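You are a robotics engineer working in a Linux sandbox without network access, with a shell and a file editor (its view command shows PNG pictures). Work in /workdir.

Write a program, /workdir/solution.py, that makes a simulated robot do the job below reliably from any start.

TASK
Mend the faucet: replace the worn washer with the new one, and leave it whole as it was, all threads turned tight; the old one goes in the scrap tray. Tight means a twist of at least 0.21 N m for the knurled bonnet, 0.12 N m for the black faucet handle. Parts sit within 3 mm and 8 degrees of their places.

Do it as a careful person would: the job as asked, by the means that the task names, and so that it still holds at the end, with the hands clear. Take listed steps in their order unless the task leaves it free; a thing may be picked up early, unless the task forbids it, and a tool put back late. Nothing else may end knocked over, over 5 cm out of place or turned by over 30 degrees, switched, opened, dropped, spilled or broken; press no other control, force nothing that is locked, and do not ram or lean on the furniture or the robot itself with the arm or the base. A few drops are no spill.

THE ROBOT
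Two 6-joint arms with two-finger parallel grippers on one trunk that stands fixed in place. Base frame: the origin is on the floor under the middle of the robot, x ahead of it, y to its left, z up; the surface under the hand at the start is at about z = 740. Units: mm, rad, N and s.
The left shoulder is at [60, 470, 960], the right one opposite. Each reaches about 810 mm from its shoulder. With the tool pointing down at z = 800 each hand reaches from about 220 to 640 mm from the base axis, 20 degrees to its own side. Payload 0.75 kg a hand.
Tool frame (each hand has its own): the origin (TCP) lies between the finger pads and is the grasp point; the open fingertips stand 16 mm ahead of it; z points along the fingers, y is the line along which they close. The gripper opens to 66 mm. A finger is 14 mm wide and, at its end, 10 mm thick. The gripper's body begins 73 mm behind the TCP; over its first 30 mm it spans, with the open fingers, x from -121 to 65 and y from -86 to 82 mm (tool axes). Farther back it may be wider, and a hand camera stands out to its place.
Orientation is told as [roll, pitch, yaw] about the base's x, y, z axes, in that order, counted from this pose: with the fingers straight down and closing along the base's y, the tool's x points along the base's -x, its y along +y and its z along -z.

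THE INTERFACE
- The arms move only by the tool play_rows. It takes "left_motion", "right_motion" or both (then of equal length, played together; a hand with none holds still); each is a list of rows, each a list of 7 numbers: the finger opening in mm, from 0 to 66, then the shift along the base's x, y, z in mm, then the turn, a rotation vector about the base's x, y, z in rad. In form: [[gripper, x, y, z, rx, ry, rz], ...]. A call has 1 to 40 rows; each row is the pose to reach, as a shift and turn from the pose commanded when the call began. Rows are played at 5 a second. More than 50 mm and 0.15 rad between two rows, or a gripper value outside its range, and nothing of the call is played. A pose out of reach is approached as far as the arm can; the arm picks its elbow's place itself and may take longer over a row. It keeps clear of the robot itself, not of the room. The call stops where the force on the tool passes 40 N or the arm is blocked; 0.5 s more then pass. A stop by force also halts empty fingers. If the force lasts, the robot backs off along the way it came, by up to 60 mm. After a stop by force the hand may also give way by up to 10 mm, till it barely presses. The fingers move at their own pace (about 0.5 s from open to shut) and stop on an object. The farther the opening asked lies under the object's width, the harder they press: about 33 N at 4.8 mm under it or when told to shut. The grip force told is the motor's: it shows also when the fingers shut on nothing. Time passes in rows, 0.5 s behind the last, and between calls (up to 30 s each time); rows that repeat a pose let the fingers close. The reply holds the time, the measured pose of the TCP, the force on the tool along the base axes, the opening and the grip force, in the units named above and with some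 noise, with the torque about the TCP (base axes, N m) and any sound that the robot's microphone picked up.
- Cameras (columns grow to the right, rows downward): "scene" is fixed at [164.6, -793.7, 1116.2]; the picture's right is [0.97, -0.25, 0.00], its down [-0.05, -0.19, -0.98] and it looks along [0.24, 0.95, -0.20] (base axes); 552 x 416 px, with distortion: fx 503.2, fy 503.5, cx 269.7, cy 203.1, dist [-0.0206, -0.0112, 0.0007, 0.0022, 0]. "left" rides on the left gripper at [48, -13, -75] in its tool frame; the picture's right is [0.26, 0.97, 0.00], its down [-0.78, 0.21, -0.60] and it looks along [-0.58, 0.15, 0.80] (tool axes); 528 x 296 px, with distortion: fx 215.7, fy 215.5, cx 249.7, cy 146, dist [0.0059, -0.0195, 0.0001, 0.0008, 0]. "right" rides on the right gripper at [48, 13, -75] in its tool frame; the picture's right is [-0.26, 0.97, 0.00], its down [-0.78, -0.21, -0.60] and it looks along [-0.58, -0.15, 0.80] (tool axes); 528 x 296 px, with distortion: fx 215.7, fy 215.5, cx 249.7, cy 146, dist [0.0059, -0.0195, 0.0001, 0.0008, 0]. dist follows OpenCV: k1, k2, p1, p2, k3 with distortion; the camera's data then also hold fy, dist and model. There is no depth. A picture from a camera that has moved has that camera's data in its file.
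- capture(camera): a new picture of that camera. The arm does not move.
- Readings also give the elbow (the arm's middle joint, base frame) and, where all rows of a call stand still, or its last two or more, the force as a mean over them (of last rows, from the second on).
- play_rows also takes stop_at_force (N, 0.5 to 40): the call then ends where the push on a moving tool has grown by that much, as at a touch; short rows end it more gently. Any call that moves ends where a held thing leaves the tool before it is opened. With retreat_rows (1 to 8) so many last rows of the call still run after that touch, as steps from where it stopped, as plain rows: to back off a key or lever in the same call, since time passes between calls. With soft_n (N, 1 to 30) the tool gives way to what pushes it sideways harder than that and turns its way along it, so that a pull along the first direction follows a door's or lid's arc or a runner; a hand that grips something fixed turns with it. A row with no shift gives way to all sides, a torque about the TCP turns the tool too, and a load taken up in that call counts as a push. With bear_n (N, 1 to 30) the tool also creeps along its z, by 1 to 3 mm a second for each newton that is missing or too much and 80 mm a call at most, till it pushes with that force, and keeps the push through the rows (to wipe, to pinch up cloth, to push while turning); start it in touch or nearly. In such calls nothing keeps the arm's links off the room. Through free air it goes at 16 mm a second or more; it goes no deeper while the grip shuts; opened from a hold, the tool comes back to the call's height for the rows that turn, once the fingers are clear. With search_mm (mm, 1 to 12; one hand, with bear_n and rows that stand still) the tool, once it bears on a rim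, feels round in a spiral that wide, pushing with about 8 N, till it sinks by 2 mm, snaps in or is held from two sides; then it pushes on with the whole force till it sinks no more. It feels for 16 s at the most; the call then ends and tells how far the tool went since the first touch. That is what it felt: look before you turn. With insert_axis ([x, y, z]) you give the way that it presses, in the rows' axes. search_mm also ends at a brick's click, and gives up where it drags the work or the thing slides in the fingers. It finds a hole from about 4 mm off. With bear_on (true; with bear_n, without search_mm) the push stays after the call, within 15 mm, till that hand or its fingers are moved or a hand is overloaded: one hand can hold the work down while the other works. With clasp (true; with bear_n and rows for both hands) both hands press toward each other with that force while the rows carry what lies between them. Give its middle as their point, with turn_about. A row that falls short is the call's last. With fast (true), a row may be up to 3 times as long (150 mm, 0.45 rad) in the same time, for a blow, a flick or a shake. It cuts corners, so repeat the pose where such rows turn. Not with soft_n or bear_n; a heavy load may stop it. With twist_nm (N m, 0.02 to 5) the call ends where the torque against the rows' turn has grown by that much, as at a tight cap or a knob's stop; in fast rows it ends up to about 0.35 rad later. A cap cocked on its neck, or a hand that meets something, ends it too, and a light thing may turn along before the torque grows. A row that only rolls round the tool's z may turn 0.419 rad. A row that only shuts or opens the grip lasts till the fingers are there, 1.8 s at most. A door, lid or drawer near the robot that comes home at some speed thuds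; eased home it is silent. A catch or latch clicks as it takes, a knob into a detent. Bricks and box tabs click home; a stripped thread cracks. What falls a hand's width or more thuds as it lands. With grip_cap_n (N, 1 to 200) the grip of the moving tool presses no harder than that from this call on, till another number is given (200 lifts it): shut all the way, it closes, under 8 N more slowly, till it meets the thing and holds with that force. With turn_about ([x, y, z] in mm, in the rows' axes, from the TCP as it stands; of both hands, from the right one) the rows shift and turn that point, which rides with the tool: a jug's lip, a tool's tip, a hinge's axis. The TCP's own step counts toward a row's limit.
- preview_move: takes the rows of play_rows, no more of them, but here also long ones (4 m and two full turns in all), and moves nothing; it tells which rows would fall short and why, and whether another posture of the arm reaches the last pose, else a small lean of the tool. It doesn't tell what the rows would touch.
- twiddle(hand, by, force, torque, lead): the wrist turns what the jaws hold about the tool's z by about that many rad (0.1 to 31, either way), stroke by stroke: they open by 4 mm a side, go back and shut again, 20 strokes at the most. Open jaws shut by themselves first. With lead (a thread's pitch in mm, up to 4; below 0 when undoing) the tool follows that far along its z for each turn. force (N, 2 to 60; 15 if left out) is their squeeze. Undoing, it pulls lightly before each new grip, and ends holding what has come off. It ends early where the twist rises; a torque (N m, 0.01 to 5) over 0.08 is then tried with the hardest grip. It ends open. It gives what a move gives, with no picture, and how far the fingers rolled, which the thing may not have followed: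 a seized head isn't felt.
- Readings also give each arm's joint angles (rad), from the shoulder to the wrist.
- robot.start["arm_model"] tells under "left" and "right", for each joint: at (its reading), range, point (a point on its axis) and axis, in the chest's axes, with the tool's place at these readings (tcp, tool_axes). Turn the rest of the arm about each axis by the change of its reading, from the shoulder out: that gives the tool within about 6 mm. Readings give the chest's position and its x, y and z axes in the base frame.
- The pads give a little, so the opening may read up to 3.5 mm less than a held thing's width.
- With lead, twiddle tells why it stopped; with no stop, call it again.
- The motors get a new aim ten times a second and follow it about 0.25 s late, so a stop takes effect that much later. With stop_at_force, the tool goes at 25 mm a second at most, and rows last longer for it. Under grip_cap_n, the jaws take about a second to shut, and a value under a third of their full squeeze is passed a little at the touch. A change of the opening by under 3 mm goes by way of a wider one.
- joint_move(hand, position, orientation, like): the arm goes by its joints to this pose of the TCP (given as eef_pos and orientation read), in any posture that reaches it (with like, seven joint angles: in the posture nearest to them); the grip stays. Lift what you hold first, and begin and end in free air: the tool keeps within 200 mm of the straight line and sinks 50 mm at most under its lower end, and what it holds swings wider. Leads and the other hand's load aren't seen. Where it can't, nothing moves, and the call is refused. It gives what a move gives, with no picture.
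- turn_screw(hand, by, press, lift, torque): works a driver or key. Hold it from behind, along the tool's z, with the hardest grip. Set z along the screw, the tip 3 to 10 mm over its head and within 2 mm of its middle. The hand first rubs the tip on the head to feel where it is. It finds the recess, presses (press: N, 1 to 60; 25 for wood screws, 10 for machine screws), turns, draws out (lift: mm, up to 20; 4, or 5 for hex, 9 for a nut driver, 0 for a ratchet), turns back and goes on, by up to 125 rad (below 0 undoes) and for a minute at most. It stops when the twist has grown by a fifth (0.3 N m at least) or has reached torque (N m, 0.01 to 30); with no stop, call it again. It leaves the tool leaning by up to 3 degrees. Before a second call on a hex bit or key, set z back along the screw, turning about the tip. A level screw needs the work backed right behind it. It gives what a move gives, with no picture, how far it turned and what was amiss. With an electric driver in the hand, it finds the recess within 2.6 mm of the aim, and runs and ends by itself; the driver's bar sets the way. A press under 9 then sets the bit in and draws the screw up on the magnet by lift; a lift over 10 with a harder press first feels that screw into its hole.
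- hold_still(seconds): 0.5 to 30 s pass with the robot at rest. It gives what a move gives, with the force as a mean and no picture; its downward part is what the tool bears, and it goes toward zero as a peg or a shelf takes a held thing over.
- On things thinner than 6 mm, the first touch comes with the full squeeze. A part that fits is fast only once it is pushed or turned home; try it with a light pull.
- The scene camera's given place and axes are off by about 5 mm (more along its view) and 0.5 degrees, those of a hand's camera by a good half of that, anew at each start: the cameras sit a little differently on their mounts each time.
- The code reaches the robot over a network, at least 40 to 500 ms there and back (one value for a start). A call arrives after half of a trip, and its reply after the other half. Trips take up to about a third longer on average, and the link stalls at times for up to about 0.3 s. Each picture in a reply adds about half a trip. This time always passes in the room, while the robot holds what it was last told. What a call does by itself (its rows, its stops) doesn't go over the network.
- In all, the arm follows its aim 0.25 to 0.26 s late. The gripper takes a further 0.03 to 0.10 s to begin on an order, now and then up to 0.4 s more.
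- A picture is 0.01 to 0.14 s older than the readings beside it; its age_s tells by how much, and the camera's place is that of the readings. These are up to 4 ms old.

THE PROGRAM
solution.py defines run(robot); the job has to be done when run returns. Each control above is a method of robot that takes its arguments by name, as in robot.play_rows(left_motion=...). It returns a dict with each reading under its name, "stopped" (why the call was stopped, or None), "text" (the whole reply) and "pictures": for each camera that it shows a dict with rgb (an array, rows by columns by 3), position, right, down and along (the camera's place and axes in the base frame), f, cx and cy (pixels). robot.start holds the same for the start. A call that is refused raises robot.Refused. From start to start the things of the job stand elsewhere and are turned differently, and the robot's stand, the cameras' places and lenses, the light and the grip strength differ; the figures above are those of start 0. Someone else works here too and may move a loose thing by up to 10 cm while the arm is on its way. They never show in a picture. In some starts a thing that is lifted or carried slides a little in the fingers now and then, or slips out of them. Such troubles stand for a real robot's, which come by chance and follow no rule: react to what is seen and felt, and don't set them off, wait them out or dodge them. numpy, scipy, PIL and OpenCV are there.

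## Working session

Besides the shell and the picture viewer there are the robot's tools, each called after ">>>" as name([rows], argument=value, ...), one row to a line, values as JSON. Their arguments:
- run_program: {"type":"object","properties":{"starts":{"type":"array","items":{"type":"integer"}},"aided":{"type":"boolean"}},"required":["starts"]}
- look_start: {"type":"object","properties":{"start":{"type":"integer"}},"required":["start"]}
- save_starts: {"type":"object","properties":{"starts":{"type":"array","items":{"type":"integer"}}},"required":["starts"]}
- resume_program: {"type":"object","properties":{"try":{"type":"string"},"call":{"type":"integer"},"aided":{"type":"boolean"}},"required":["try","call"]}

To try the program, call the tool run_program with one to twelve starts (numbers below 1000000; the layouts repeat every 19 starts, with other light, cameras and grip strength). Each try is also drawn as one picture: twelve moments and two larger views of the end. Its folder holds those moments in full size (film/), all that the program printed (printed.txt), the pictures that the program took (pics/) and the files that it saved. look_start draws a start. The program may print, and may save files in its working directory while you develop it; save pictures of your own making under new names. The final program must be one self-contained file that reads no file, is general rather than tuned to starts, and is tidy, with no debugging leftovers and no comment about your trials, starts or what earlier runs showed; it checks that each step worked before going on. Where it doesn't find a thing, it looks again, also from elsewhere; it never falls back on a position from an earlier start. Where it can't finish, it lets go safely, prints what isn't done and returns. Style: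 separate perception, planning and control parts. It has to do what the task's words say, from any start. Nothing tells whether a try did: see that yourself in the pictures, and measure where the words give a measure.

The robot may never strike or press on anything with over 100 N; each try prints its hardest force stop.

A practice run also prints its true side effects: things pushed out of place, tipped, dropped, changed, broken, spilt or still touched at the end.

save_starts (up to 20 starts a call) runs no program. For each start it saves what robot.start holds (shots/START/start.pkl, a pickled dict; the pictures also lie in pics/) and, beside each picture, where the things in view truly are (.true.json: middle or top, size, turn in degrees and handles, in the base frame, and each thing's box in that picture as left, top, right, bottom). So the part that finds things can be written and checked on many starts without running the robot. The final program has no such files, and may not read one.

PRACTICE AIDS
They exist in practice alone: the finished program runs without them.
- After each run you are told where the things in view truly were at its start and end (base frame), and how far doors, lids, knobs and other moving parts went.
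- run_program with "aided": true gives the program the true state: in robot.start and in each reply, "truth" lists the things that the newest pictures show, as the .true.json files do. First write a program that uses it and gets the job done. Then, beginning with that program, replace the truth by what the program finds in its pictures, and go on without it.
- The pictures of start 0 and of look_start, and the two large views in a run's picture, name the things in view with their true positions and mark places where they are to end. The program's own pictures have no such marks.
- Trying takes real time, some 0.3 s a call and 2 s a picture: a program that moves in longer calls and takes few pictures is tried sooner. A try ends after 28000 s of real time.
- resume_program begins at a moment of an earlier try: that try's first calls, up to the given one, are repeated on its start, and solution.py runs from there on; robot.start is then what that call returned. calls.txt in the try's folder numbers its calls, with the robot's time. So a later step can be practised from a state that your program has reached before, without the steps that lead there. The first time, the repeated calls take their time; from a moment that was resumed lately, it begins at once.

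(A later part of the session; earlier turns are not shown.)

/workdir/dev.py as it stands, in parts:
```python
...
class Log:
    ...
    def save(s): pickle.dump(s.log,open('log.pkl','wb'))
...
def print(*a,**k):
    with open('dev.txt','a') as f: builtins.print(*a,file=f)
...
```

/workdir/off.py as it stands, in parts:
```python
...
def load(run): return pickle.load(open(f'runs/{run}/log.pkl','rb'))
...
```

```bash
cd /workdir; cat src/70_skills.py; cat dev.py x3.py lg.sh
```

```text
# =====================================================================================
# The job
# =====================================================================================

# Views for calibrating a hand: the side from which it looks, its lean and roll, and the least distance.
CALIBRATION_VIEWS = [(0, -0.2, 0, 330), (0, 0, 0, 220), (-0.9, 0.6, 0.2, 170), (-1.6, 0, 0, 200), (-2.3, -0.2, 0, 200),
                     (0, 0.8, -0.3, 170), (0, 0, 0.4, 200), (0.9, 0.3, 0, 180), (1.6, 0, 0, 200), (0, 0.1, 0, 160)]
# Places in the faucet's frame over which the table is searched.
SURVEY_PLACES = [(-60, -130, 0), (-60, 130, 0), (-140, 0, 0), (40, 170, 0), (40, -170, 0), (-170, 180, 0), (-170, -180, 0),
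                 (-50, 280, 0), (-50, -260, 0)]
WOUND = 2.75  # a stroke turns the last joint from this far on one side to as far on the other


class Bench:
    """The two hands at the faucet, and what they can do there."""

    def __init__(self, robot):
        self.robot = robot
        self.hands = [Hand(robot, side) for side in ("left", "right")]
        self.room = self.main = self.active = None
        self.calibrated = []
        self.mounted = []  # the parts that are on the stem

    # ---- Getting about ----

    def travel(self, hand, pose, margin=20.0, without=()):
        goal = hand.arm.angles_for(pose)
        if goal is None:
            raise Trouble(f"the {hand.side} hand does not reach {pose.p.round()}")
        hand.follow(route(hand.arm, hand.angles, goal, self.room.gauge(hand.opening, hand.load, without), margin))

    def park(self, hand):
        self.travel(hand, tool_pose(hand.arm.shoulder * [1, 0.8, 1] + (190, 0, 120)), 30)

    def use(self, hand):
        """Make this the hand that works, with the other one out of its way."""
        if hand is not self.active:
            self.park(next(other for other in self.hands if other is not hand))
            self.active = hand
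        if hand not in self.calibrated:
            self.calibrate(hand)

    def shots(self, hand, kind, target, distance, count, **options):
        """Shots of a place, each from another side."""
        clearance = self.room.gauge(hand.opening, hand.load)
        for pose in islice(views(hand.arm, self.room, kind, target, distance, clearance, **options), count):
            self.use(hand)
            self.travel(hand, pose, 25)
            yield hand.look(self.room.bodies(without=[kind]))

    # ---- Getting to know the place ----

    def find_faucet(self):
        shots = (Shot(self.robot.capture(camera="scene")["pictures"]["scene"], []) for _ in range(2))
        for shot in chain(shots, (hand.look([]) for hand in self.hands)):
            if faucet := spot_faucet(shot):
                self.room = Room(faucet)
                self.main = min(self.hands, key=lambda hand: length(hand.arm.shoulder - faucet.pose.p))
                self.use(self.main)
                self.room.faucet = Body(STAND, faucet.pose)
                for part in (WORN_WASHER, BONNET, HANDLE):
                    self.note_mounted(part)
                return
        raise Trouble("the faucet is not to be seen")

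    def calibrate(self, hand):
        """Learn the errors of a hand's readings from views of the faucet; the first hand also learns its place."""
        arm, room = hand.arm, self.room
        faucet = Body(STAND, room.faucet.pose, (3, 3, 3, 0, 0, 0)) if self.calibrated else room.faucet
        arm.errors, faucet.errors, fit = np.zeros(12), np.zeros(6), Fit([arm, faucet])
        hand.set_grip(WIDE_OPEN)
        for side, lean, roll, least in CALIBRATION_VIEWS:
            margin, target = 30 if len(fit.shots) < 3 else 18, faucet.pose.out((20, 0, 100))
            clearance = room.gauge(WIDE_OPEN)
            poses = (viewpoint(arm, target, distance, arm.bearing(target) + side, lean + more, roll)
                     for more in (0, 0.3, 0.6) for distance in range(least, 380, 15))
            pose = next((pose for pose in poses if clearance(pose) > margin and arm.angles_for(pose) is not None), None)
            if pose:
                self.travel(hand, pose, margin)
                shot = hand.look([faucet, *room.things.values()])
                if not fit.shots:
                    place_camera([hand.first_shot, shot])
                fit.add(shot, shot.fingers)
                fit.add(shot, faucet, BRIGHTNESS)
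        fit.refine(fit.shots, (3, 2, 2))
        if len(fit.shots) < 3 or fit.support(faucet) < 0.5:
            raise Trouble(f"the {hand.side} hand's pictures do not fit the faucet")
        self.calibrated.append(hand)

    def note_mounted(self, part):
        self.mounted.append(part)
        self.room.things[part] = Body(part.solids, self.room.faucet.pose @ part.seated)

    def note(self, shot, kind, middle, radius):
        """Seek a thing in a shot, and keep its place if it is there."""
        if body := spot(shot, kind, self.room.faucet.pose, middle, radius):
            self.room.things[kind] = body
        return body

    def look_closely(self, hand, kind):
        place = self.room.things[kind].pose.p
        return any(self.note(shot, kind, place, 130) for shot in self.shots(hand, kind, place, 260 if kind is TRAY else 190, 2))

    def find(self, kind):
        """Find a thing on the table: where it was last seen, or else anywhere round the faucet."""
        faucet, last = self.room.faucet.pose, self.room.things.get(kind)
        hands = [self.active] + [hand for hand in self.hands if hand is not self.active and not self.active.load]
        if last and self.look_closely(self.active, kind):
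            return
        places = list(faucet.out(SURVEY_PLACES))
        if last:
            places.sort(key=lambda place: length(place - last.pose.p))
        for hand, place in product(hands, places):
            for shot in self.shots(hand, kind, place, 340, 1):
                if self.note(shot, kind, place, 200) and self.look_closely(hand, kind):
                    return
        self.room.things.pop(kind, None)
        raise Trouble(f"the {kind.name} is not to be found")

    def free_place(self, part, hands):
        """A bare place on the table for a part, in reach of these hands."""
        for place in islice(parking_places([hand.arm for hand in hands], self.room, part), 8):
            if any(is_bare(shot, self.room.faucet.pose, place, 35) for shot in self.shots(self.active, None, place, 240, 1)):
                return place
        raise Trouble(f"there is no free place for the {part.name}")

    # ---- Handling parts on the table ----

    def take(self, hand, part):
        """Count a part that the fingers have shut on as their load."""
        pose = hand.pose.inverse() @ self.room.things.pop(part).pose
        pose = Pose(pose.p * [1, 0, 1], turn(np.arctan2(pose.R[0, 2], pose.R[2, 2]) * Y))
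        hand.load = Body(part.solids, pose, held=True)

    def check_load(self, hand, part):
        """See how a part sits in the fingers now."""
        for _ in range(2):
            shot = hand.look(self.room.bodies())
            shot.bodies.remove(hand.load)
            if body := spot_held(shot, part, hand.load.pose):
                hand.load = body
                return
        raise Trouble(f"the {part.name} is not to be seen in the fingers")

    def pick(self, hand, part):
        """Pick a part up from the table."""
        self.use(hand)
        hand.set_grip(part.width + PICK_SLACK)
        for _ in range(4):
            pose, choice = self.room.things[part].pose, plan_grasp(hand.arm, self.room, part)[1]
            if choice is None:
                raise Trouble(f"the {part.name} is out of the {hand.side} hand's reach")
            self.travel(hand, hover_pose(part, grasp_pose(part, pose, *choice)))
            body = self.note(hand.look(self.room.bodies(without=[part])), part, pose.p, 45)
            if not body:
                raise Trouble(f"the {part.name} is no longer where it was")
            if length(body.pose.p - pose.p) < 8:
                break
        grasp = grasp_pose(part, body.pose, *choice)
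        hand.settle(grasp.shifted(-8 * grasp.R[:, 2]), 1.2)
        hand.sink(grasp)
        hand.set_grip(0)
        if abs(hand.opening - part.width) > 4:
            raise Trouble(f"the fingers have missed the {part.name}")
        self.take(hand, part)
        hand.glide(hand.pose.shifted(40 * Z), 8)
        self.check_load(hand, part)

    def set_down(self, hand, part, place):
        """Stand the part in a hand on the table."""
        yaw = plan_setting(hand.arm, self.room, part, hand.load, place)
        if yaw is None:
            raise Trouble(f"the {part.name} cannot be set down")
        self.travel(hand, holding_pose(hand.load, place + (part.foot + 40) * Z, yaw))
        self.check_load(hand, part)
        pose = holding_pose(hand.load, place + part.foot * Z, yaw)
        hand.settle(pose.shifted(10 * Z), 1.5)
        hand.sink(pose.shifted(-10 * Z))
        self.room.things[part] = Body(part.solids, hand.pose @ hand.load.pose)
        hand.let_go(part.width + PICK_SLACK)
        hand.glide(hover_pose(part, hand.pose))

    def fetch(self, part):
        """Get a part from the table into the main hand; the other hand brings it nearer if need be."""
        for _ in range(3):
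            self.find(part)
            costs = {hand: plan_grasp(hand.arm, self.room, part)[0] + (hand is not self.main) * 0.3 for hand in self.hands}
            hand = min(costs, key=costs.get)
            if hand is self.main:
                return self.pick(hand, part)
            self.use(hand)
            place = self.free_place(part, self.hands)
            self.find(part)
            self.pick(hand, part)
            self.set_down(hand, part, place)
            self.use(self.main)
        raise Trouble(f"the {part.name} does not get into the {self.main.side} hand")

    def drop_in_tray(self):
        """Lay the worn washer, which the main hand holds, in the tray."""
        hand = self.main
        for _ in range(4):
            tray, pose = self.room.things[TRAY].pose, plan_drop(hand.arm, self.room, hand.load)
            if pose is None:
                raise Trouble("the tray is out of reach")
            self.travel(hand, pose.shifted(50 * Z))
            if not self.note(hand.look(self.room.bodies(without=[TRAY])), TRAY, tray.p, 40):
                self.find(TRAY)
            elif length((self.room.things[TRAY].pose.p - tray.p)[:2]) < 10:
                hand.glide(pose.shifted(12 * Z))
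                hand.sink(pose)
                self.room.things[WORN_WASHER] = Body(WORN_WASHER.solids, hand.pose @ hand.load.pose)
                hand.let_go(WORN_WASHER.width + STEM_SLACK)
                return hand.glide(pose.shifted(50 * Z))
        raise Trouble("the tray does not stay where it is seen")

    # ---- Handling parts on the faucet; all by the main hand ----

    def over_stem(self, part, foot):
        """The main hand's pose when it grips a part whose foot is at this height on the stem."""
        place = self.room.on_stem(foot + part.grip)
        return tool_pose(place, self.main.arm.bearing(place))

    def aside(self, pose):
        """The pose a little way from this one toward the main hand's shoulder, clear of the stem."""
        return pose.shifted(55 * unit((self.main.arm.shoulder - pose.p) * [1, 1, 0]))

    def reach_to_stem(self, part):
        """Bring the open fingers round a part on the stem, from the side and then from above."""
        hand, gate = self.main, self.over_stem(part, STEM_TOP + 4)
        self.use(hand)
        hand.set_grip(part.width + STEM_SLACK + 6)
        self.travel(hand, self.aside(gate))
        hand.settle(self.aside(gate), 2)
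        hand.glide(gate)

    def leave_stem(self, part):
        """Draw the hand up and away from the stem, with its last joint unwound."""
        hand = self.main
        if not hand.load:
            hand.roll(-hand.wound)
        pose = hand.pose
        top = self.room.on_stem(STEM_TOP + (7 if hand.load else 4) + part.grip)
        hand.glide(Pose(top, pose.R), 6, free=False)
        hand.glide(self.aside(Pose(top, pose.R)))

    def grip_on_stem(self, part, foot, wound):
        """Wind the open hand's last joint, centre it on the stem, and shut it; whether the part is in it."""
        hand = self.main
        if abs(wound - hand.wound) > 0.2:
            hand.roll(wound - hand.wound)
        hand.settle(tool_pose(self.room.on_stem(foot + part.grip), hand.yaw))
        hand.set_grip(0)
        return abs(hand.opening - part.width) < 3

    def comes_free(self):
        """Try what the fingers hold with a light pull."""
        hand, before = self.main, self.main.pose
        hand.glide(before.shifted(8 * Z), 4, free=False)
        if hand.pose.p[2] - before.p[2] > 3.5:
            return True
        hand.follow([hand.angles], free=False)
        return False

    def take_off(self, part):
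        """Unscrew a part if it has a thread, and lift it off the stem."""
        hand = self.main
        self.reach_to_stem(part)
        for stroke in range(9):
            foot = part.seat + min(part.thread, 0.3 * stroke * part.thread) + (0 if part.thread else (0, 1.5, -1.5)[stroke % 3])
            if self.grip_on_stem(part, foot, -WOUND if part.thread else 0):
                if part.thread:
                    hand.roll(2 * WOUND, 0.3)
                self.room.things[part] = Body(part.solids, upright(hand.pose.p + (part.foot - part.grip) * Z))
                if self.comes_free():
                    self.room.things[part] = Body(part.solids, upright(hand.pose.p + (part.foot - part.grip) * Z))
                    self.mounted.remove(part)
                    self.take(hand, part)
                    return self.leave_stem(part)
            hand.set_grip(part.width + STEM_SLACK)
        raise Trouble(f"the {part.name} does not come off")

    def put_on(self, part):
        """Slip the part in the main hand over the stem, down to its seat or its thread, and let go of it."""
        hand, rest = self.main, part.seat + part.thread
        yaw, height = hand.arm.bearing(self.room.faucet.pose.p), STEM_TOP

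        def at(foot, offset=(0, 0, 0)):
            return holding_pose(hand.load, self.room.on_stem(foot + part.foot) + offset, yaw)

        self.travel(hand, self.aside(at(STEM_TOP + 7)))
        self.check_load(hand, part)
        hand.settle(self.aside(at(STEM_TOP + 7)), 2)
        hand.glide(at(STEM_TOP + 7))
        offsets = [(0, 0, 0)] * 2 + [radius * circle(radius, 1.7)[k] for radius in (1.7, 3.2) for k in range(8 if radius < 2 else 11)]
        for offset in offsets:
            hand.glide(at(height + 4, offset), free=False)
            self.check_load(hand, part)
            hand.settle(at(height + 4, offset), 0.6)
            height = rest - 3 + hand.sink(at(rest - 3, offset))
            if height < rest + 3:
                break
        if height > rest + 6:
            self.leave_stem(part)
            raise Trouble(f"the {part.name} does not go onto the stem")
        hand.let_go(part.width + STEM_SLACK)
        self.note_mounted(part)

    def turn_in(self, part, by, pace, twist):
        """One stroke clockwise, bearing down lightly; how far it went, and whether the twist has ended it."""
        hand = self.main
        if not self.grip_on_stem(part, part.seat + part.thread / 2, WOUND):
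            raise Trouble(f"the {part.name} is not on the stem")
        hand.glide(hand.pose.shifted(-3 * Z), free=False, ease=False)
        wound, stopped = hand.wound, not hand.roll(-by, pace, twist_nm=twist)
        turned = wound - hand.wound
        hand.set_grip(part.width + STEM_SLACK)
        hand.anchor()
        return turned, stopped

    def tighten(self, part):
        """Screw a part down till it seats, then slowly on to its torque."""
        for _ in range(9):
            if self.turn_in(part, 2 * WOUND, 0.14, 0.08)[1] and self.turn_in(part, 1.15, 0.03, part.twist)[1]:
                return
        raise Trouble(f"the {part.name} does not get tight")

    def is_seated(self, part):
        target = self.room.on_stem(part.seat + 10)
        for shot in self.shots(self.main, part, target, 160, 3, leans=(0.7, 0.5, 0.3)):
            height = height_over_seat(shot, part, self.room.faucet.pose)
            if height is not None and abs(height) < 2.5:
                return True
        return False


import pickle, time, os, sys, traceback
np.set_printoptions(linewidth=200,suppress=True,precision=2)
class Log:
    def __init__(s,robot,base=0):
        s.r=robot; s.log=[]; s.start=robot.start; s.Refused=robot.Refused; s.n=base; s.truth={}; s.add('start',{},robot.start)
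    def add(s,name,kw,rep):
        d={k:v for k,v in rep.items() if k!='pictures'}
        d['pictures']={c:dict(p) for c,p in rep.get('pictures',{}).items()}
        tr=rep.get('truth') or []
        for t in (tr['things'] if isinstance(tr,dict) else tr): s.truth[t['name']]=t
        d['n']=s.n
        s.log.append((name,kw,d))
    def __getattr__(s,name):
        def f(**kw):
            s.n+=1
            rep=getattr(s.r,name)(**kw); s.add(name,kw,rep)
            if name not in('play_rows','capture','joint_move') or rep.get('stopped'): print('--',s.n,name,{k:v for k,v in kw.items() if 'motion' not in k},'stopped=',rep.get('stopped'),'|',said(rep))
            elif said(rep) and name=='play_rows': print('--',s.n,said(rep))
            return rep
        return f
    def save(s): pickle.dump(s.log,open('log.pkl','wb'))
def said(rep):
    return ' / '.join(l for l in rep.get('text','').split('\n') if l.strip() and not l.startswith(('left_','right_','chest','time_s','left joints','right joints')))[:600]
class Pk(pickle.Pickler):
    def persistent_id(s,o):
        if isinstance(o,Log): return 'robot'
        if isinstance(o,Kind): return 'cls:'+next(k for k,v in globals().items() if v is o)
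        if isinstance(o,type) and globals().get(o.__name__) is o and o.__module__==Pose.__module__: return 'cls:'+o.__name__
class Un(pickle.Unpickler):
    robot=None
    def persistent_load(s,p): return s.robot if p=='robot' else globals()[p[4:]]
def dumps(o,name):
    import copyreg
    class P(Pk):
        def reducer_override(s,o):
            if not isinstance(o,(type,Log)) and type(o).__module__==Pose.__module__ and hasattr(o,'__dict__') and type(o).__name__ in globals():
                return copyreg._reconstructor,(type(o),object,None),o.__dict__
            return NotImplemented
    P(open(name,'wb')).dump(o)
def loads(name,robot=None):
    u=Un(open(name,'rb')); u.robot=robot; return u.load()
def state(h,label=''):
    P=h.pose; r=h.reply; s=h.side
    print(label,'#',h.robot.n,'p',P.p,'tilt',np.degrees(P.R[:2,2]),'yaw %.0f'%np.degrees(Pose(R=P.R@TOOL_DOWN).yaw),'w',h.opening,h.squeeze,'F',r[s+'_wrist_force'],r[s+'_torque'],'c',h.bands.centre*1e3,'b',h.bands.band*1e3)
import builtins
def print(*a,**k):
    with open('dev.txt','a') as f: builtins.print(*a,file=f)
def oops(): print(traceback.format_exc()); builtins.print(traceback.format_exc().splitlines()[-1])
def ck(b,name):
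    n=b.robot.n; print('CK',name,n)
    for h in b.hands: h.first_shot.matches={}
    dumps(b,'ck_%s.pkl'%name.replace(' ','_'))
DEPTH=[0]
def brief(v):
    if isinstance(v,Kind): return v.name
    if isinstance(v,Hand): return v.side
    if isinstance(v,Body): return ('held' if v.held else 'body')+brief(v.pose)
    if isinstance(v,Pose): return '<%s t%s>'%(v.p.round(1),np.degrees(v.R[:2,2]).round(1))
    if isinstance(v,(float,np.floating)): return '%.2f'%v
    if isinstance(v,(tuple,list)): return '('+','.join(map(brief,v))+')'
    if isinstance(v,(Shot,Arm,Room,Bench)): return ''
    return str(v)
ROBOT=[None]
def traced(f,extra=None,enter=True):
    def g(*a,**k):
        if isinstance(a[0],Bench): ROBOT[0]=a[0].robot
        n=lambda:getattr(ROBOT[0],'n',0)
        head='%s(%s)'%(f.__name__,' '.join(filter(None,map(brief,a))))
        if enter: print(' '*DEPTH[0]+'#%d'%n(),head)
        DEPTH[0]+=1
        try: v=f(*a,**k)
        except Trouble as e: print(' '*DEPTH[0]+'#%d !!'%n(),f.__name__,e); raise
        finally: DEPTH[0]-=1
        x=extra(v,*a) if extra else ''
        if not enter or v is not None or x: print(' '*DEPTH[0]+'#%d'%n(),head if not enter else ' '+f.__name__,'->',brief(v),x)
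        return v
    return g
def hs(h): return 'at%s w%.1f f%.0f F%s'%(brief(h.pose),h.opening,h.squeeze,h.reply[h.side+'_wrist_force'])
LAST={}
_search=search
def search(*a):
    v=_search(*a); LAST['s']=v[0][0] if v else 0; return v
_support=Fit.support
def _sup(s,b):
    LAST['u']=_support(s,b); return LAST['u']
Fit.support=_sup
for n in 'find_faucet find free_place pick set_down fetch drop_in_tray take_off put_on tighten is_seated leave_stem'.split(): setattr(Bench,n,traced(getattr(Bench,n)))
Bench.calibrate=traced(Bench.calibrate,lambda v,b,h:'%s %s %s sup %.2f'%(b.room.faucet.pose.p,np.degrees(h.arm.errors[:6]),h.arm.errors[6:9],LAST['u']))
Bench.grip_on_stem=traced(Bench.grip_on_stem,lambda v,b,*a:hs(b.main),False)
Bench.comes_free=traced(Bench.comes_free,lambda v,b,*a:hs(b.main),False)
Hand.sink=traced(Hand.sink,lambda v,h,*a:hs(h),False)
_roll=Hand.roll
def roll(h,by,pace=.4,**o):
    w=h.wound; z=h.pose.p[2]; v=_roll(h,by,pace,**o)
    if h.grip==0: print(' '*DEPTH[0]+'#%d roll %.2f went %.2f dz %.1f twist %.2f'%(h.robot.n,by,h.wound-w,h.pose.p[2]-z,h.twist),h.reply['stopped'] or '')
    else: LAST['free']=h.twist
    return v
Hand.roll=roll
spot=traced(spot,lambda v,*a:'score %.2f'%LAST['s'],False)
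spot_held=traced(spot_held,lambda v,*a:'sup %.2f'%LAST['u'],False)
height_over_seat=traced(height_over_seat,lambda v,*a:'sup %.2f'%LAST['u'],False)
is_bare=traced(is_bare,None,False); plan_grasp=traced(plan_grasp,None,False); plan_drop=traced(plan_drop,None,False)
def run(robot):
    r=Log(robot); b=None
    try:
        b=Bench(r); b.find_faucet(); h=b.main
        b.find(TRAY); b.find(NEW_WASHER); ck(b,'found')
        for part in (HANDLE,BONNET):
            place=b.free_place(part,[h]); b.take_off(part); b.set_down(h,part,place); ck(b,part.name+'_off')
        b.find(TRAY); b.take_off(WORN_WASHER); b.drop_in_tray(); ck(b,'scrapped')
        for part in (NEW_WASHER,BONNET,HANDLE):
            b.fetch(part); ck(b,part.name+'_fetched'); b.put_on(part); ck(b,part.name+'_on')
            if part.thread: b.tighten(part)
            b.leave_stem(part); b.is_seated(part)
        b.park(h)
    except Exception: oops()
    r.save(); ck(b,'end')
#!/bin/sh
# lg.sh RUN from to : log lines between call numbers
awk -v a=${2:-0} -v b=${3:-99999} '{ if (match($0,/#[0-9]+/)) n=substr($0,RSTART+1,RLENGTH-1)+0; if (n>=a && n<=b) print }' runs/$1/dev.txt | grep -v '^ *File\|^ *[~^]*$\|^    [a-z]\|^Traceback' | sed 's/  */ /g; s/\[ /[/g' | cut -c1-${4:-190}
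```

```bash
cd /workdir; ls runs | tail -20; ./lg.sh 012_start5 150 9999 170 | grep -v "stops so far" | head -120
```

```text
006_start2
007_start13
007_start2
008_start2
009_start2
010_start2
011_start1
011_start11
011_start14
011_start17
011_start20
011_start4
011_start5
011_start8
012_start0
012_start1
012_start11
012_start2
012_start5
012_start9
 #152 sink(right <[325.4 -80.9 770.1] t[14.2 -9.2]>) -> 0.64 at<[325.8 -81.3 770.8] t[14.3 -9.2]> w42.3 f0 F[0.3, 1.2, -0.4]
 #155 spot_held(new washer <[-0.4 0. 14.2] t[16.8 0. ]>) -> held<[-0.2 -0.4 13. ] t[16.5 -0.8]> sup 0.67
CK new washer_fetched 155
#155 put_on(new washer)
 #157 spot_held(new washer <[-0.2 -0.4 13. ] t[16.5 -0.8]>) -> held<[-1.1 -0.4 14. ] t[15.1 -0.9]> sup 0.76
 #161 spot_held(new washer <[-1.1 -0.4 14. ] t[15.1 -0.9]>) -> held<[-0.8 0.2 15. ] t[19.9 -0.6]> sup 0.61
 #174 sink(right <[400.7 -111.6 867.1] t[-13.3 -14.9]>) -> 3.13 at<[400.8 -112.1 870.2] t[-13.1 -14.8]> w18.6 f33 F[-7.0, -7.3, -1.4]
CK new washer_on 175
#175 leave_stem(new washer)
#178 is_seated(new washer)
#178 is_seated -> False 
#178 fetch(bonnet)
 #178 find(bonnet)
 #180 spot(bonnet <[397.6 -114.8 739.7] t[-0. 0.]> [223.26 -110.96 756.91] 130) -> body<[347.8 -223. 749.8] t[0. 0.]> score 0.69
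 #180 plan_grasp(bonnet) -> (inf,None) 
 #180 plan_grasp(bonnet) -> (0.21,(2.71,0)) 
 #180 pick(right bonnet)
 #181 plan_grasp(bonnet) -> (0.21,(2.71,0)) 
 #183 spot(bonnet <[397.6 -114.8 739.7] t[-0. 0.]> [347.79 -223.01 749.84] 45) -> None score 0.07
 #183 !! pick the bonnet is no longer where it was
 #183 !! fetch the bonnet is no longer where it was
<run_path>.Trouble: the bonnet is no longer where it was
CK end 183
```

```bash
cd /workdir; ./lg.sh 012_start5 0 152 170 | grep -v "stops so far" | grep -v "grip_on_stem\|comes_free\|roll" | head -120; cat pv.py off.py
```

```text
#2 find_faucet()
 #4 calibrate(right)
 #26 calibrate -> None [397.64 -114.81 739.74] [-0.04 0.38 -0.36 -1.68 2.18 -1.77] [-5.34 -1.44 3.87] sup 0.75
#26 find(scrap tray)
 #28 spot(scrap tray <[397.6 -114.8 739.7] t[-0. 0.]> [336.34 -244.2 739.74] 200) -> body<[439.1 -309.7 731.4] t[0. -0.]> score 0.94
 #30 spot(scrap tray <[397.6 -114.8 739.7] t[-0. 0.]> [439.09 -309.68 731.45] 130) -> body<[433.8 -308.3 731.5] t[0. 0.]> score 0.95
#30 find(new washer)
 #32 spot(new washer <[397.6 -114.8 739.7] t[-0. 0.]> [336.34 -244.2 739.74] 200) -> body<[332.9 -73.1 743.9] t[0. -0.]> score 0.73
 #34 spot(new washer <[397.6 -114.8 739.7] t[-0. 0.]> [332.87 -73.06 743.9 ] 130) -> body<[328.3 -82.6 755.7] t[-0. 0.]> score 0.95
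CK found 34
#34 free_place(handle (right))
 #36 is_bare(<[397.6 -114.8 739.7] t[-0. 0.]> [296.74 -203.8 739.74] 35) -> True 
#36 free_place -> [296.74 -203.8 739.74] 
#36 take_off(handle)
 #67 leave_stem(handle)
#69 set_down(right handle [296.74 -203.8 739.74])
 #71 spot_held(handle <[0.1 0. -30. ] t[0.1 0. ]>) -> held<[2.4 -0.4 -25.3] t[1.8 1.7]> sup 0.60
 #77 sink(right <[294.9 -202.9 769.4] t[-0.8 -2.4]>) -> 6.22 at<[295.6 -202.7 775.6] t[-0.6 -2.1]> w26.1 f33 F[-2.3, -2.0, 7.7]
CK handle_off 79
#79 free_place(bonnet (right))
 #81 is_bare(<[397.6 -114.8 739.7] t[-0. 0.]> [222.65 -113.05 739.74] 35) -> True 
#81 free_place -> [222.65 -113.05 739.74] 
#81 take_off(bonnet)
 #112 leave_stem(bonnet)
#114 set_down(right bonnet [222.65 -113.05 739.74])
 #116 spot_held(bonnet <[0. 0. 7.2] t[-0.4 0. ]>) -> held<[3.8 -0.6 14.4] t[-14.2 -0.9]> sup 0.49
-- 119 right hand out of reach, approached as far as the arm can: row 1 (row 1: the arm would meet the robot's body; short by 6.0 mm and 0.0 rad)
 #119 sink(right <[221.8 -112.9 754.4] t[1.3 14.2]>) -> 17.42 at<[222.4 -111. 771.8] t[1.4 14.8]> w27.5 f31 F[0.6, 1.8, 1.5]
CK bonnet_off 121
#121 find(scrap tray)
 #123 spot(scrap tray <[397.6 -114.8 739.7] t[-0. 0.]> [433.79 -308.25 731.48] 130) -> body<[432.2 -306.8 732.9] t[0. 0.]> score 0.96
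#123 take_off(worn washer)
 #132 leave_stem(worn washer)
#134 drop_in_tray()
 #134 plan_drop(held<[-0. 0. 13.] t[0. 0.]>) -> <[432.2 -306.8 759.9] t[0. 0.]> 
 #136 spot(scrap tray <[397.6 -114.8 739.7] t[-0. 0.]> [432.19 -306.75 732.92] 40) -> body<[428.5 -307.7 739.9] t[-0. 0.]> score 0.68
 #141 sink(right <[432.2 -306.8 759.9] t[0. 0.]>) -> -0.34 at<[433. -306.7 759.6] t[0. -0.1]> w19.0 f33 F[-5.8, -2.7, -2.8]
CK scrapped 143
#143 fetch(new washer)
 #143 find(new washer)
 #145 spot(new washer <[397.6 -114.8 739.7] t[-0. 0.]> [328.28 -82.65 755.68] 130) -> body<[327.7 -83.4 756.9] t[-0. -0.]> score 0.87
 #145 plan_grasp(new washer) -> (0.50,(-3.52,-0.30)) 
 #145 plan_grasp(new washer) -> (0.42,(2.56,-0.30)) 
 #145 pick(right new washer)
 #146 plan_grasp(new washer) -> (0.42,(2.56,-0.30)) 
 #148 spot(new washer <[397.6 -114.8 739.7] t[-0. 0.]> [327.71 -83.43 756.93] 45) -> body<[328.5 -83. 757.1] t[0. -0.]> score 0.90
 #152 sink(right <[325.4 -80.9 770.1] t[14.2 -9.2]>) -> 0.64 at<[325.8 -81.3 770.8] t[14.3 -9.2]> w42.3 f0 F[0.3, 1.2, -0.4]
import sys; from off import *
# pv.py RUN cols scale x0,y0,x1,y1 n n n ...
log=load(sys.argv[1]); cols=int(sys.argv[2]); sc=float(sys.argv[3]); c=eval(sys.argv[4]); ims=[]
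for n in map(int,sys.argv[5:]):
    for name,kw,d in log:
        if d['n']==n and d['pictures']:
            p=list(d['pictures'].values())[0]; im=(255*(p['rgb']/255.)**.75).astype(np.uint8)[c[1]:c[3],c[0]:c[2]]
            im=cv2.resize(im,None,fx=sc,fy=sc,interpolation=cv2.INTER_CUBIC); cv2.putText(im,str(n),(3,14),0,.5,(255,255,0)); ims.append(im)
sheet(ims,cols)
import pickle, json, numpy as np, cv2, time, os
from PIL import Image
import lib
from lib import *
np.set_printoptions(linewidth=200,suppress=True,precision=2)
def rd_pose(d,h):
    r,p,y=d[h+'_orientation']; return Pose(d[h+'_eef_pos'],turn(y*Z)@turn(p*Y)@turn(r*X)@TOOL_DOWN)
def mk_arm(s,h): return Arm(s['arm_model'][h],Pose(s['chest position'],np.array(s['chest axes']).T),picture_pose(s['pictures'][h]))
def load(run): return pickle.load(open(f'runs/{run}/log.pkl','rb'))
def shots_of(log,h,arm,bodies=()):
    out=[];last=None
    for i,(n,kw,d) in enumerate(log):
        if 'left_eef_pos' in d: last=d
        if h in d['pictures']:
            q=arm.solve(rd_pose(last,h),np.array(last[h+'_joint angles'])[Arm.JOINTS])
            s=Shot(d['pictures'][h],bodies,arm,q,last[h+'_gripper_width']); s.i=i; s.truth={t['name']:t for t in d.get('truth') or []}; s.opening=last[h+'_gripper_width']; s.pic=d['pictures'][h]; out.append(s)
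    return out
def draw(shot,bodies=None,sc=2,crop=None,label=None,gamma=.7):
    im=cv2.resize((255*shot.rgb**gamma).astype(np.uint8),None,fx=sc,fy=sc,interpolation=cv2.INTER_CUBIC)
    for b in (shot.bodies if bodies is None else bodies):
        if not any(s.look is not None for s in b.solids): continue
        P,n,l=shot.outline(b); u=shot.pixels(shot.relation(b).out(P))
        for p in u[shot.inside(u)]: cv2.circle(im,tuple(int(x) for x in ((p+.5)*sc-.5).round()),1,(0,255,0),-1)
    if crop: im=np.ascontiguousarray(im[crop[1]*sc:crop[3]*sc,crop[0]*sc:crop[2]*sc])
    cv2.putText(im,str(label if label is not None else getattr(shot,'i','')),(3,14),0,.5,(255,255,0))
    return im
def sheet(ims,cols=3,out='v/m.png'):
    h=max(i.shape[0] for i in ims); w=max(i.shape[1] for i in ims); W=np.zeros((h*((len(ims)+cols-1)//cols),w*cols,3),np.uint8)
    for k,i in enumerate(ims): W[h*(k//cols):h*(k//cols)+i.shape[0],w*(k%cols):w*(k%cols)+i.shape[1]]=i
    Image.fromarray(W).save(out)
```

```bash
cd /workdir; OMP_NUM_THREADS=1 python pv.py 012_start5 3 2 130,80,400,296 71 116 136 155 157 161; cp v/m.png v/a.png; OMP_NUM_THREADS=1 python pv.py 012_start5 3 1 0,0,528,296 28 30 123 145 180 183; ls runs/012_start5
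```

```text
calls.txt
ck_bonnet_off.pkl
ck_end.pkl
ck_found.pkl
ck_handle_off.pkl
ck_new_washer_fetched.pkl
ck_new_washer_on.pkl
ck_scrapped.pkl
dev.txt
film
film.png
log.pkl
pics
printed.txt
solution.py
```

View /workdir/v/a.png

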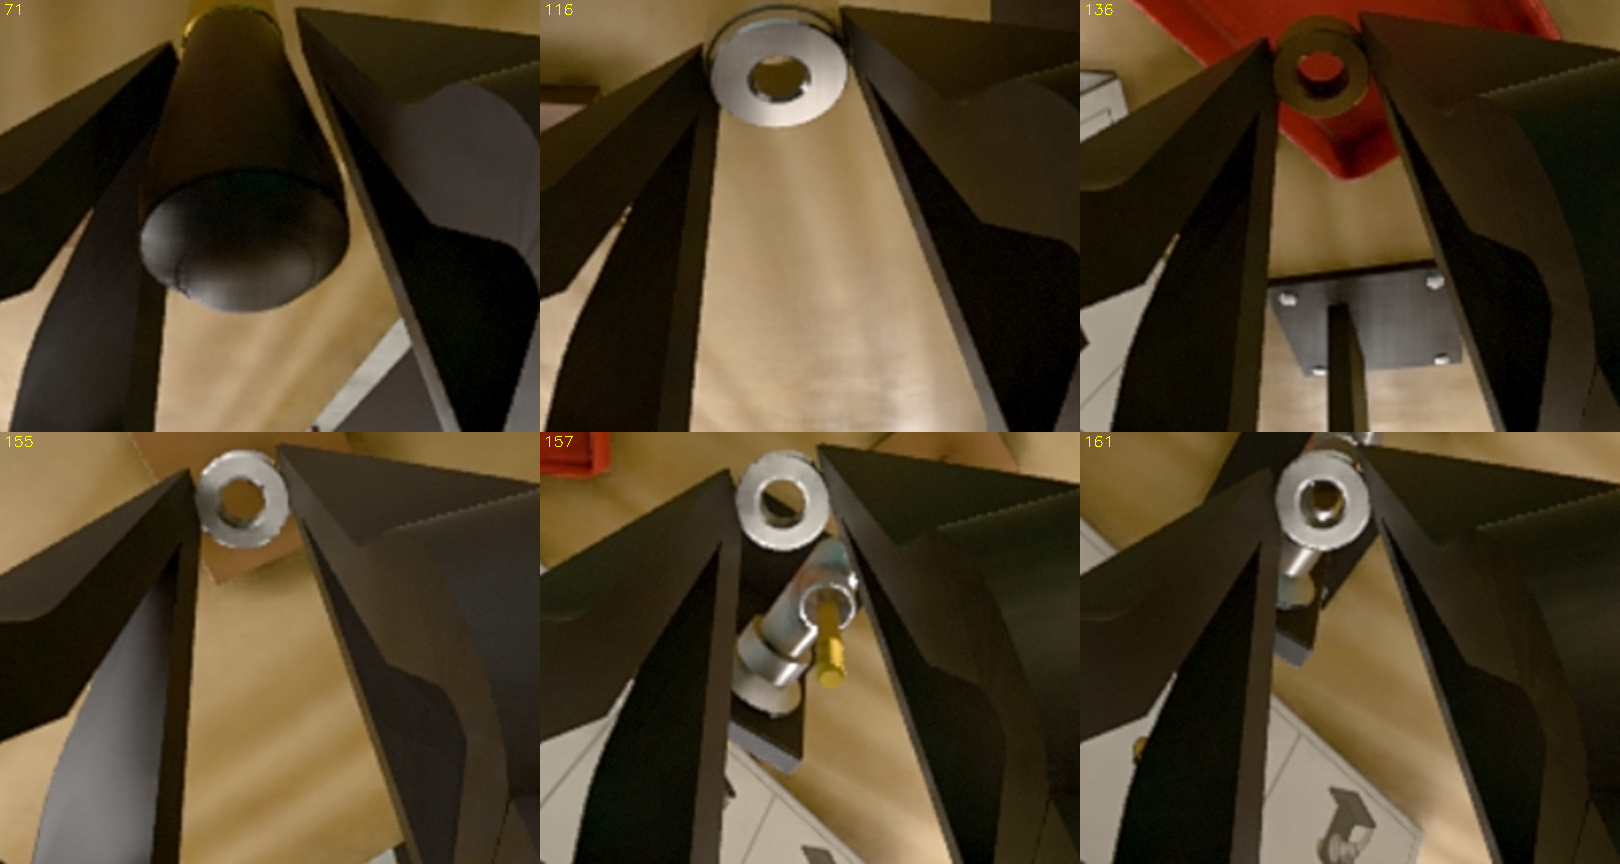

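View /workdir/v/m.png

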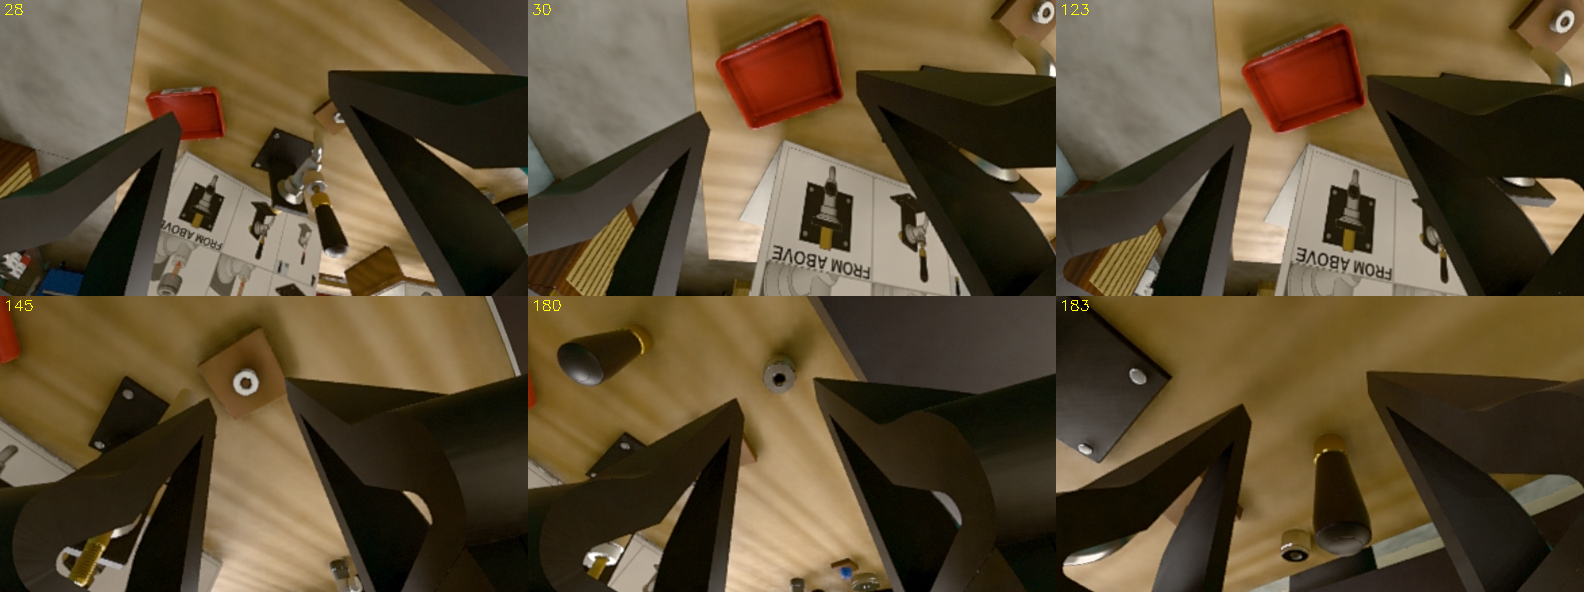

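```bash
cd /workdir; for s in 0 1 11; do echo == $s; ./lg.sh 012_start$s 0 9999 175 | grep -v "stops so far" | grep -v "is_bare\|plan_grasp" | tail -22; done
```

```text
== 0
CK found 31
#31 free_place(handle (right))
#33 free_place -> [269.95 70.83 739.35] 
#33 take_off(handle)
 #41 grip_on_stem(handle 140.00 -2.75) -> True at<[386.6 -2.5 913.8] t[0.2 -0.1]> w26.2 f33 F[-0.5, -1.2, -0.2]
 #42 roll 5.50 went 5.49 dz 1.4 twist 0.03 
 #44 comes_free() -> False at<[386.2 -2.6 915.1] t[-0.5 -0.7]> w26.2 f33 F[3.0, 3.3, 0.2]
 #50 grip_on_stem(handle 141.41 -2.75) -> True at<[386.8 -1.8 916. ] t[0.2 0.2]> w26.2 f33 F[7.4, 9.5, 0.2]
 #51 roll 5.50 went 5.49 dz 1.2 twist 0.04 
 #53 comes_free() -> False at<[386.5 -1.7 917.4] t[-0. 0.2]> w26.2 f33 F[8.2, 11.8, -0.9]
 #58 grip_on_stem(handle 142.82 -2.75) -> True at<[386.6 -2.3 919.7] t[-0. 0.1]> w26.2 f32 F[-15.6, -22.7, -3.5]
 #59 roll 5.50 went 5.49 dz 1.0 twist 0.07 
 #61 comes_free() -> False at<[385.9 -2.4 920.6] t[-0.7 -0.6]> w26.2 f33 F[-17.3, -25.4, -12.8]
 #66 grip_on_stem(handle 144.23 -2.75) -> True at<[386.4 -2.1 917.7] t[0. 0.3]> w26.0 f33 F[-4.6, -6.6, 0.3]
 #67 roll 5.50 went 5.49 dz 0.6 twist 0.04 
 #68 comes_free() -> True at<[386.9 -2. 929.6] t[-0.1 0.3]> w26.0 f33 F[-3.8, -5.6, -3.4]
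 #68 leave_stem(handle)
#70 set_down(right handle [269.95 70.83 739.35])
 #73 spot_held(handle <[0.1 0. -30. ] t[0.1 0. ]>) -> held<[6.5 -0.3 -29.9] t[5.7 0.2]> sup 0.65
 #73 !! set_down the right hand does not reach [271. 74. 784.]
<run_path>.Trouble: the right hand does not reach [271. 74. 784.]
CK end 73
== 1
CK handle_off 75
#75 free_place(bonnet (left))
#77 free_place -> [215.3 201.78 741.24] 
#77 take_off(bonnet)
 #84 grip_on_stem(bonnet 104.00 -2.75) -> True at<[387.2 32.8 862.5] t[0.1 -0.1]> w28.1 f33 F[-6.1, 8.3, 0.7]
 #85 roll 5.50 went 5.49 dz 0.8 twist 0.05 
 #87 comes_free() -> False at<[387.1 33.1 864.4] t[-0. 0.2]> w28.1 f33 F[7.4, -10.5, 4.6]
 #90 grip_on_stem(bonnet 105.14 -2.75) -> True at<[386.8 33.2 863.7] t[-0. 0.2]> w28.2 f33 F[-10.2, 15.1, 0.8]
 #91 roll 5.50 went 5.49 dz 0.7 twist 0.03 
 #93 comes_free() -> False at<[386.9 33.5 864.5] t[-0.2 0.1]> w28.2 f33 F[-8.0, 10.8, 0.3]
 #97 grip_on_stem(bonnet 106.28 -2.75) -> True at<[387.1 33. 865.3] t[-0.1 0.1]> w28.2 f33 F[-8.2, 10.5, -0.7]
 #98 roll 5.50 went 5.50 dz 0.9 twist 0.04 
 #100 comes_free() -> False at<[387. 33.5 866.8] t[-0.1 -0.1]> w28.2 f33 F[-8.8, 11.9, -3.0]
 #104 grip_on_stem(bonnet 107.42 -2.75) -> True at<[387.1 33.2 865. ] t[-0.2 -0. ]> w28.0 f33 F[-7.7, 11.0, 0.6]
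 #105 roll 5.50 went 5.50 dz 0.5 twist 0.05 
 #106 comes_free() -> True at<[387. 33.9 870.4] t[-0.3 0.1]> w28.0 f33 F[8.4, -11.7, 0.7]
 #106 leave_stem(bonnet)
-- 108 play_rows {} stopped= stopped in row 3 (left hand): the force on the tool passed its limit at 40 N (the readings are from after the stop); the commanded pose is now the
 #109 !! leave_stem the left hand has run into something
 #109 !! take_off the left hand has run into something
<run_path>.Trouble: the left hand has run into something
CK end 109
== 11
 #153 spot(scrap tray <[450.7 -110.7 740. ] t[0. 0.]> [445.17 -270.64 737.74] 130) -> body<[444.7 -272.2 733.1] t[-0. 0.]> score 0.93
 #153 plan_drop(held<[-0. 0. 13.] t[0. 0.]>) -> <[444.7 -272.2 760.1] t[0. 0.]> 
 #155 spot(scrap tray <[450.7 -110.7 740. ] t[0. 0.]> [444.73 -272.19 733.06] 40) -> None score 0.52
 #155 find(scrap tray)
 #157 spot(scrap tray <[450.7 -110.7 740. ] t[0. 0.]> [444.73 -272.19 733.06] 130) -> body<[442.9 -269.4 736.3] t[-0. -0.]> score 0.94
 #157 plan_drop(held<[-0. 0. 13.] t[0. 0.]>) -> <[442.9 -269.4 763.3] t[0. 0.]> 
 #159 spot(scrap tray <[450.7 -110.7 740. ] t[0. 0.]> [442.9 -269.36 736.26] 40) -> body<[441.3 -271.4 740.7] t[0. -0.]> score 0.58
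 #163 sink(right <[442.9 -269.4 763.3] t[0. 0.]>) -> 0.93 at<[443. -269.2 764.2] t[0.1 0.1]> w19.3 f33 F[1.7, 0.2, 0.0]
CK scrapped 165
#165 fetch(new washer)
 #165 find(new washer)
 #167 spot(new washer <[450.7 -110.7 740. ] t[0. 0.]> [296.19 -14.02 758.17] 130) -> body<[296.4 -14.4 758.1] t[-0. -0.]> score 0.85
 #167 pick(right new washer)
 #170 spot(new washer <[450.7 -110.7 740. ] t[0. 0.]> [296.41 -14.43 758.14] 45) -> body<[295.6 -14.5 759.3] t[-0. -0.]> score 0.92
 #175 sink(right <[295.6 -14.5 771.8] t[0. 0.]>) -> 0.66 at<[296.2 -14.1 772.5] t[0.1 0. ]> w41.9 f0 F[1.1, 1.3, -0.4]
 #178 spot_held(new washer <[1.3 0. 13.9] t[-0.2 0. ]>) -> held<[0.6 0.3 16.6] t[19.6 0.4]> sup 0.53
CK new washer_fetched 178
#178 put_on(new washer)
 #180 spot_held(new washer <[0.6 0.3 16.6] t[19.6 0.4]>) -> held<[0.1 0.3 17.5] t[23.3 0.4]> sup 0.49
 #181 !! put_on the right hand does not reach [440. -121. 923.]
<run_path>.Trouble: the right hand does not reach [440. -121. 923.]
CK end 181
```

```bash
cd /workdir; cat > t15.py <<'EOF'
from off import *
log=load('012_start1')
for n,kw,d in log:
    if 105<=d['n']<=109:
        print(d['n'],n,np.round(np.array(kw.get('left_motion',[[0]]))[:,:4],1).tolist(),d['left_eef_pos'],d['left_wrist_force'],d['left_gripper_width'],d['text'][:300] if d['stopped'] else '')
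EOF
OMP_NUM_THREADS=1 python t15.py; OMP_NUM_THREADS=1 python pv.py 012_start11 4 4 190,70,310,170 170 178 180 155; cp v/m.png v/a.png; OMP_NUM_THREADS=1 python pv.py 012_start2 4 4 190,70,310,170 183 185 ; python -c "
from PIL import Image
a=Image.open('v/a.png');b=Image.open('v/m.png');c=Image.new('RGB',(a.width,a.height*2));c.paste(a,(0,0));c.paste(b,(0,a.height));c.save('v/m.png')"; cat runs/012_start1/printed.txt | head -30
```

```text
105 play_rows [[0.0, 0.0, 0.0, 0.0], [0.0, 0.0, 0.0, 0.0], [0.0, 0.0, 0.0, 0.0], [0.0, 0.0, 0.0, 0.0], [0.0, 0.0, 0.0, 0.0], [0.0, 0.0, 0.0, 0.0], [0.0, 0.0, 0.0, 0.0], [0.0, 0.0, 0.0, 0.0], [0.0, 0.0, 0.0, 0.0], [0.0, 0.0, 0.0, 0.0], [0.0, 0.0, 0.0, 0.0], [0.0, 0.0, 0.0, 0.0], [0.0, 0.0, 0.0, 0.0], [0.0, 0.0, 0.0, 0.0], [0.0, 0.0, 0.0, 0.0], [0.0, 0.0, 0.0, 0.0], [0.0, 0.0, 0.0, 0.0], [0.0, 0.0, 0.0, 0.0], [0.0, 0.0, 0.0, 0.0]] [398.5, 32.7, 865.0] [4.0, -5.9, 2.1] 28.0 
106 play_rows [[0.0, 1.6, -1.2, 12.3], [0.0, 1.5, -1.1, 15.0], [0.0, 1.5, -1.0, 17.7], [0.0, 1.5, -1.0, 17.7], [0.0, 1.5, -1.0, 17.7], [0.0, 0.4, 0.4, 7.9]] [398.0, 33.4, 869.9] [8.4, -11.7, 0.7] 28.0 
107 play_rows [[0.0, 0.5, -0.7, 12.3], [0.0, 0.4, -0.6, 17.9], [0.0, -0.5, -1.0, 23.6], [0.0, -0.6, -0.8, 29.2], [0.0, -0.8, -0.7, 34.9], [0.0, -0.9, -0.5, 40.5], [0.0, -1.0, -0.4, 46.2], [0.0, -1.2, -0.2, 51.9], [0.0, -1.3, -0.1, 57.5], [0.0, -1.3, -0.1, 57.5], [0.0, -1.3, -0.1, 57.5], [0.0, -1.1, 1.1, 47.8]] [398.1, 33.5, 915.8] [-5.6, 7.9, -4.2] 28.0 
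108 play_rows [[0.0, -6.5, 9.1, 2.1], [0.0, -13.0, 17.7, 2.9], [0.0, -19.9, 26.0, 3.6], [0.0, -26.5, 34.6, 4.3], [0.0, -33.7, 42.8, 5.0], [0.0, -33.7, 42.8, 5.0], [0.0, -33.7, 42.8, 5.0], [0.0, -32.4, 43.2, -0.6]] [393.2, 41.4, 912.9] [-10.2, 13.3, -2.4] 27.4 time_s: 296.9
left_eef_pos: [393.2, 41.4, 912.9]
left_orientation: [-0.07, 0.012, 1.814]
left_wrist_force: [-10.2, 13.3, -2.4]
left_torque: [-0.14, -0.18, -0.05]
left_gripper_width: 27.4
left_finger_force: 33.2
left_joint angles: [0.932, 0.695, 0.0, 1.011, -0.061, 1.398, 2.754]
left_elbow: [203.3, 2
109 joint_move [[0]] [393.4, 41.2, 913.2] [-3.4, 4.5, -2.3] 27.4 
78, in glide
    self.follow([self.angles_for(start.nudged(step * (k + 1) / count)) for k in range(count)], **options)
    ~~~~~~~~~~~^^^^^^^^^^^^^^^^^^^^^^^^^^^^^^^^^^^^^^^^^^^^^^^^^^^^^^^^^^^^^^^^^^^^^^^^^^^^^^^^^^^^^^^^^^
  File "solution.py", line 964, in follow
    self.play(commands + [commands[-1]] * 2 + [self.bands.command(path[-1])] * ease)
    ~~~~~~~~~^^^^^^^^^^^^^^^^^^^^^^^^^^^^^^^^^^^^^^^^^^^^^^^^^^^^^^^^^^^^^^^^^^^^^^^
  File "solution.py", line 955, in play
    raise Trouble(f"the {self.side} hand has run into something")
<run_path>.Trouble: the left hand has run into something
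```

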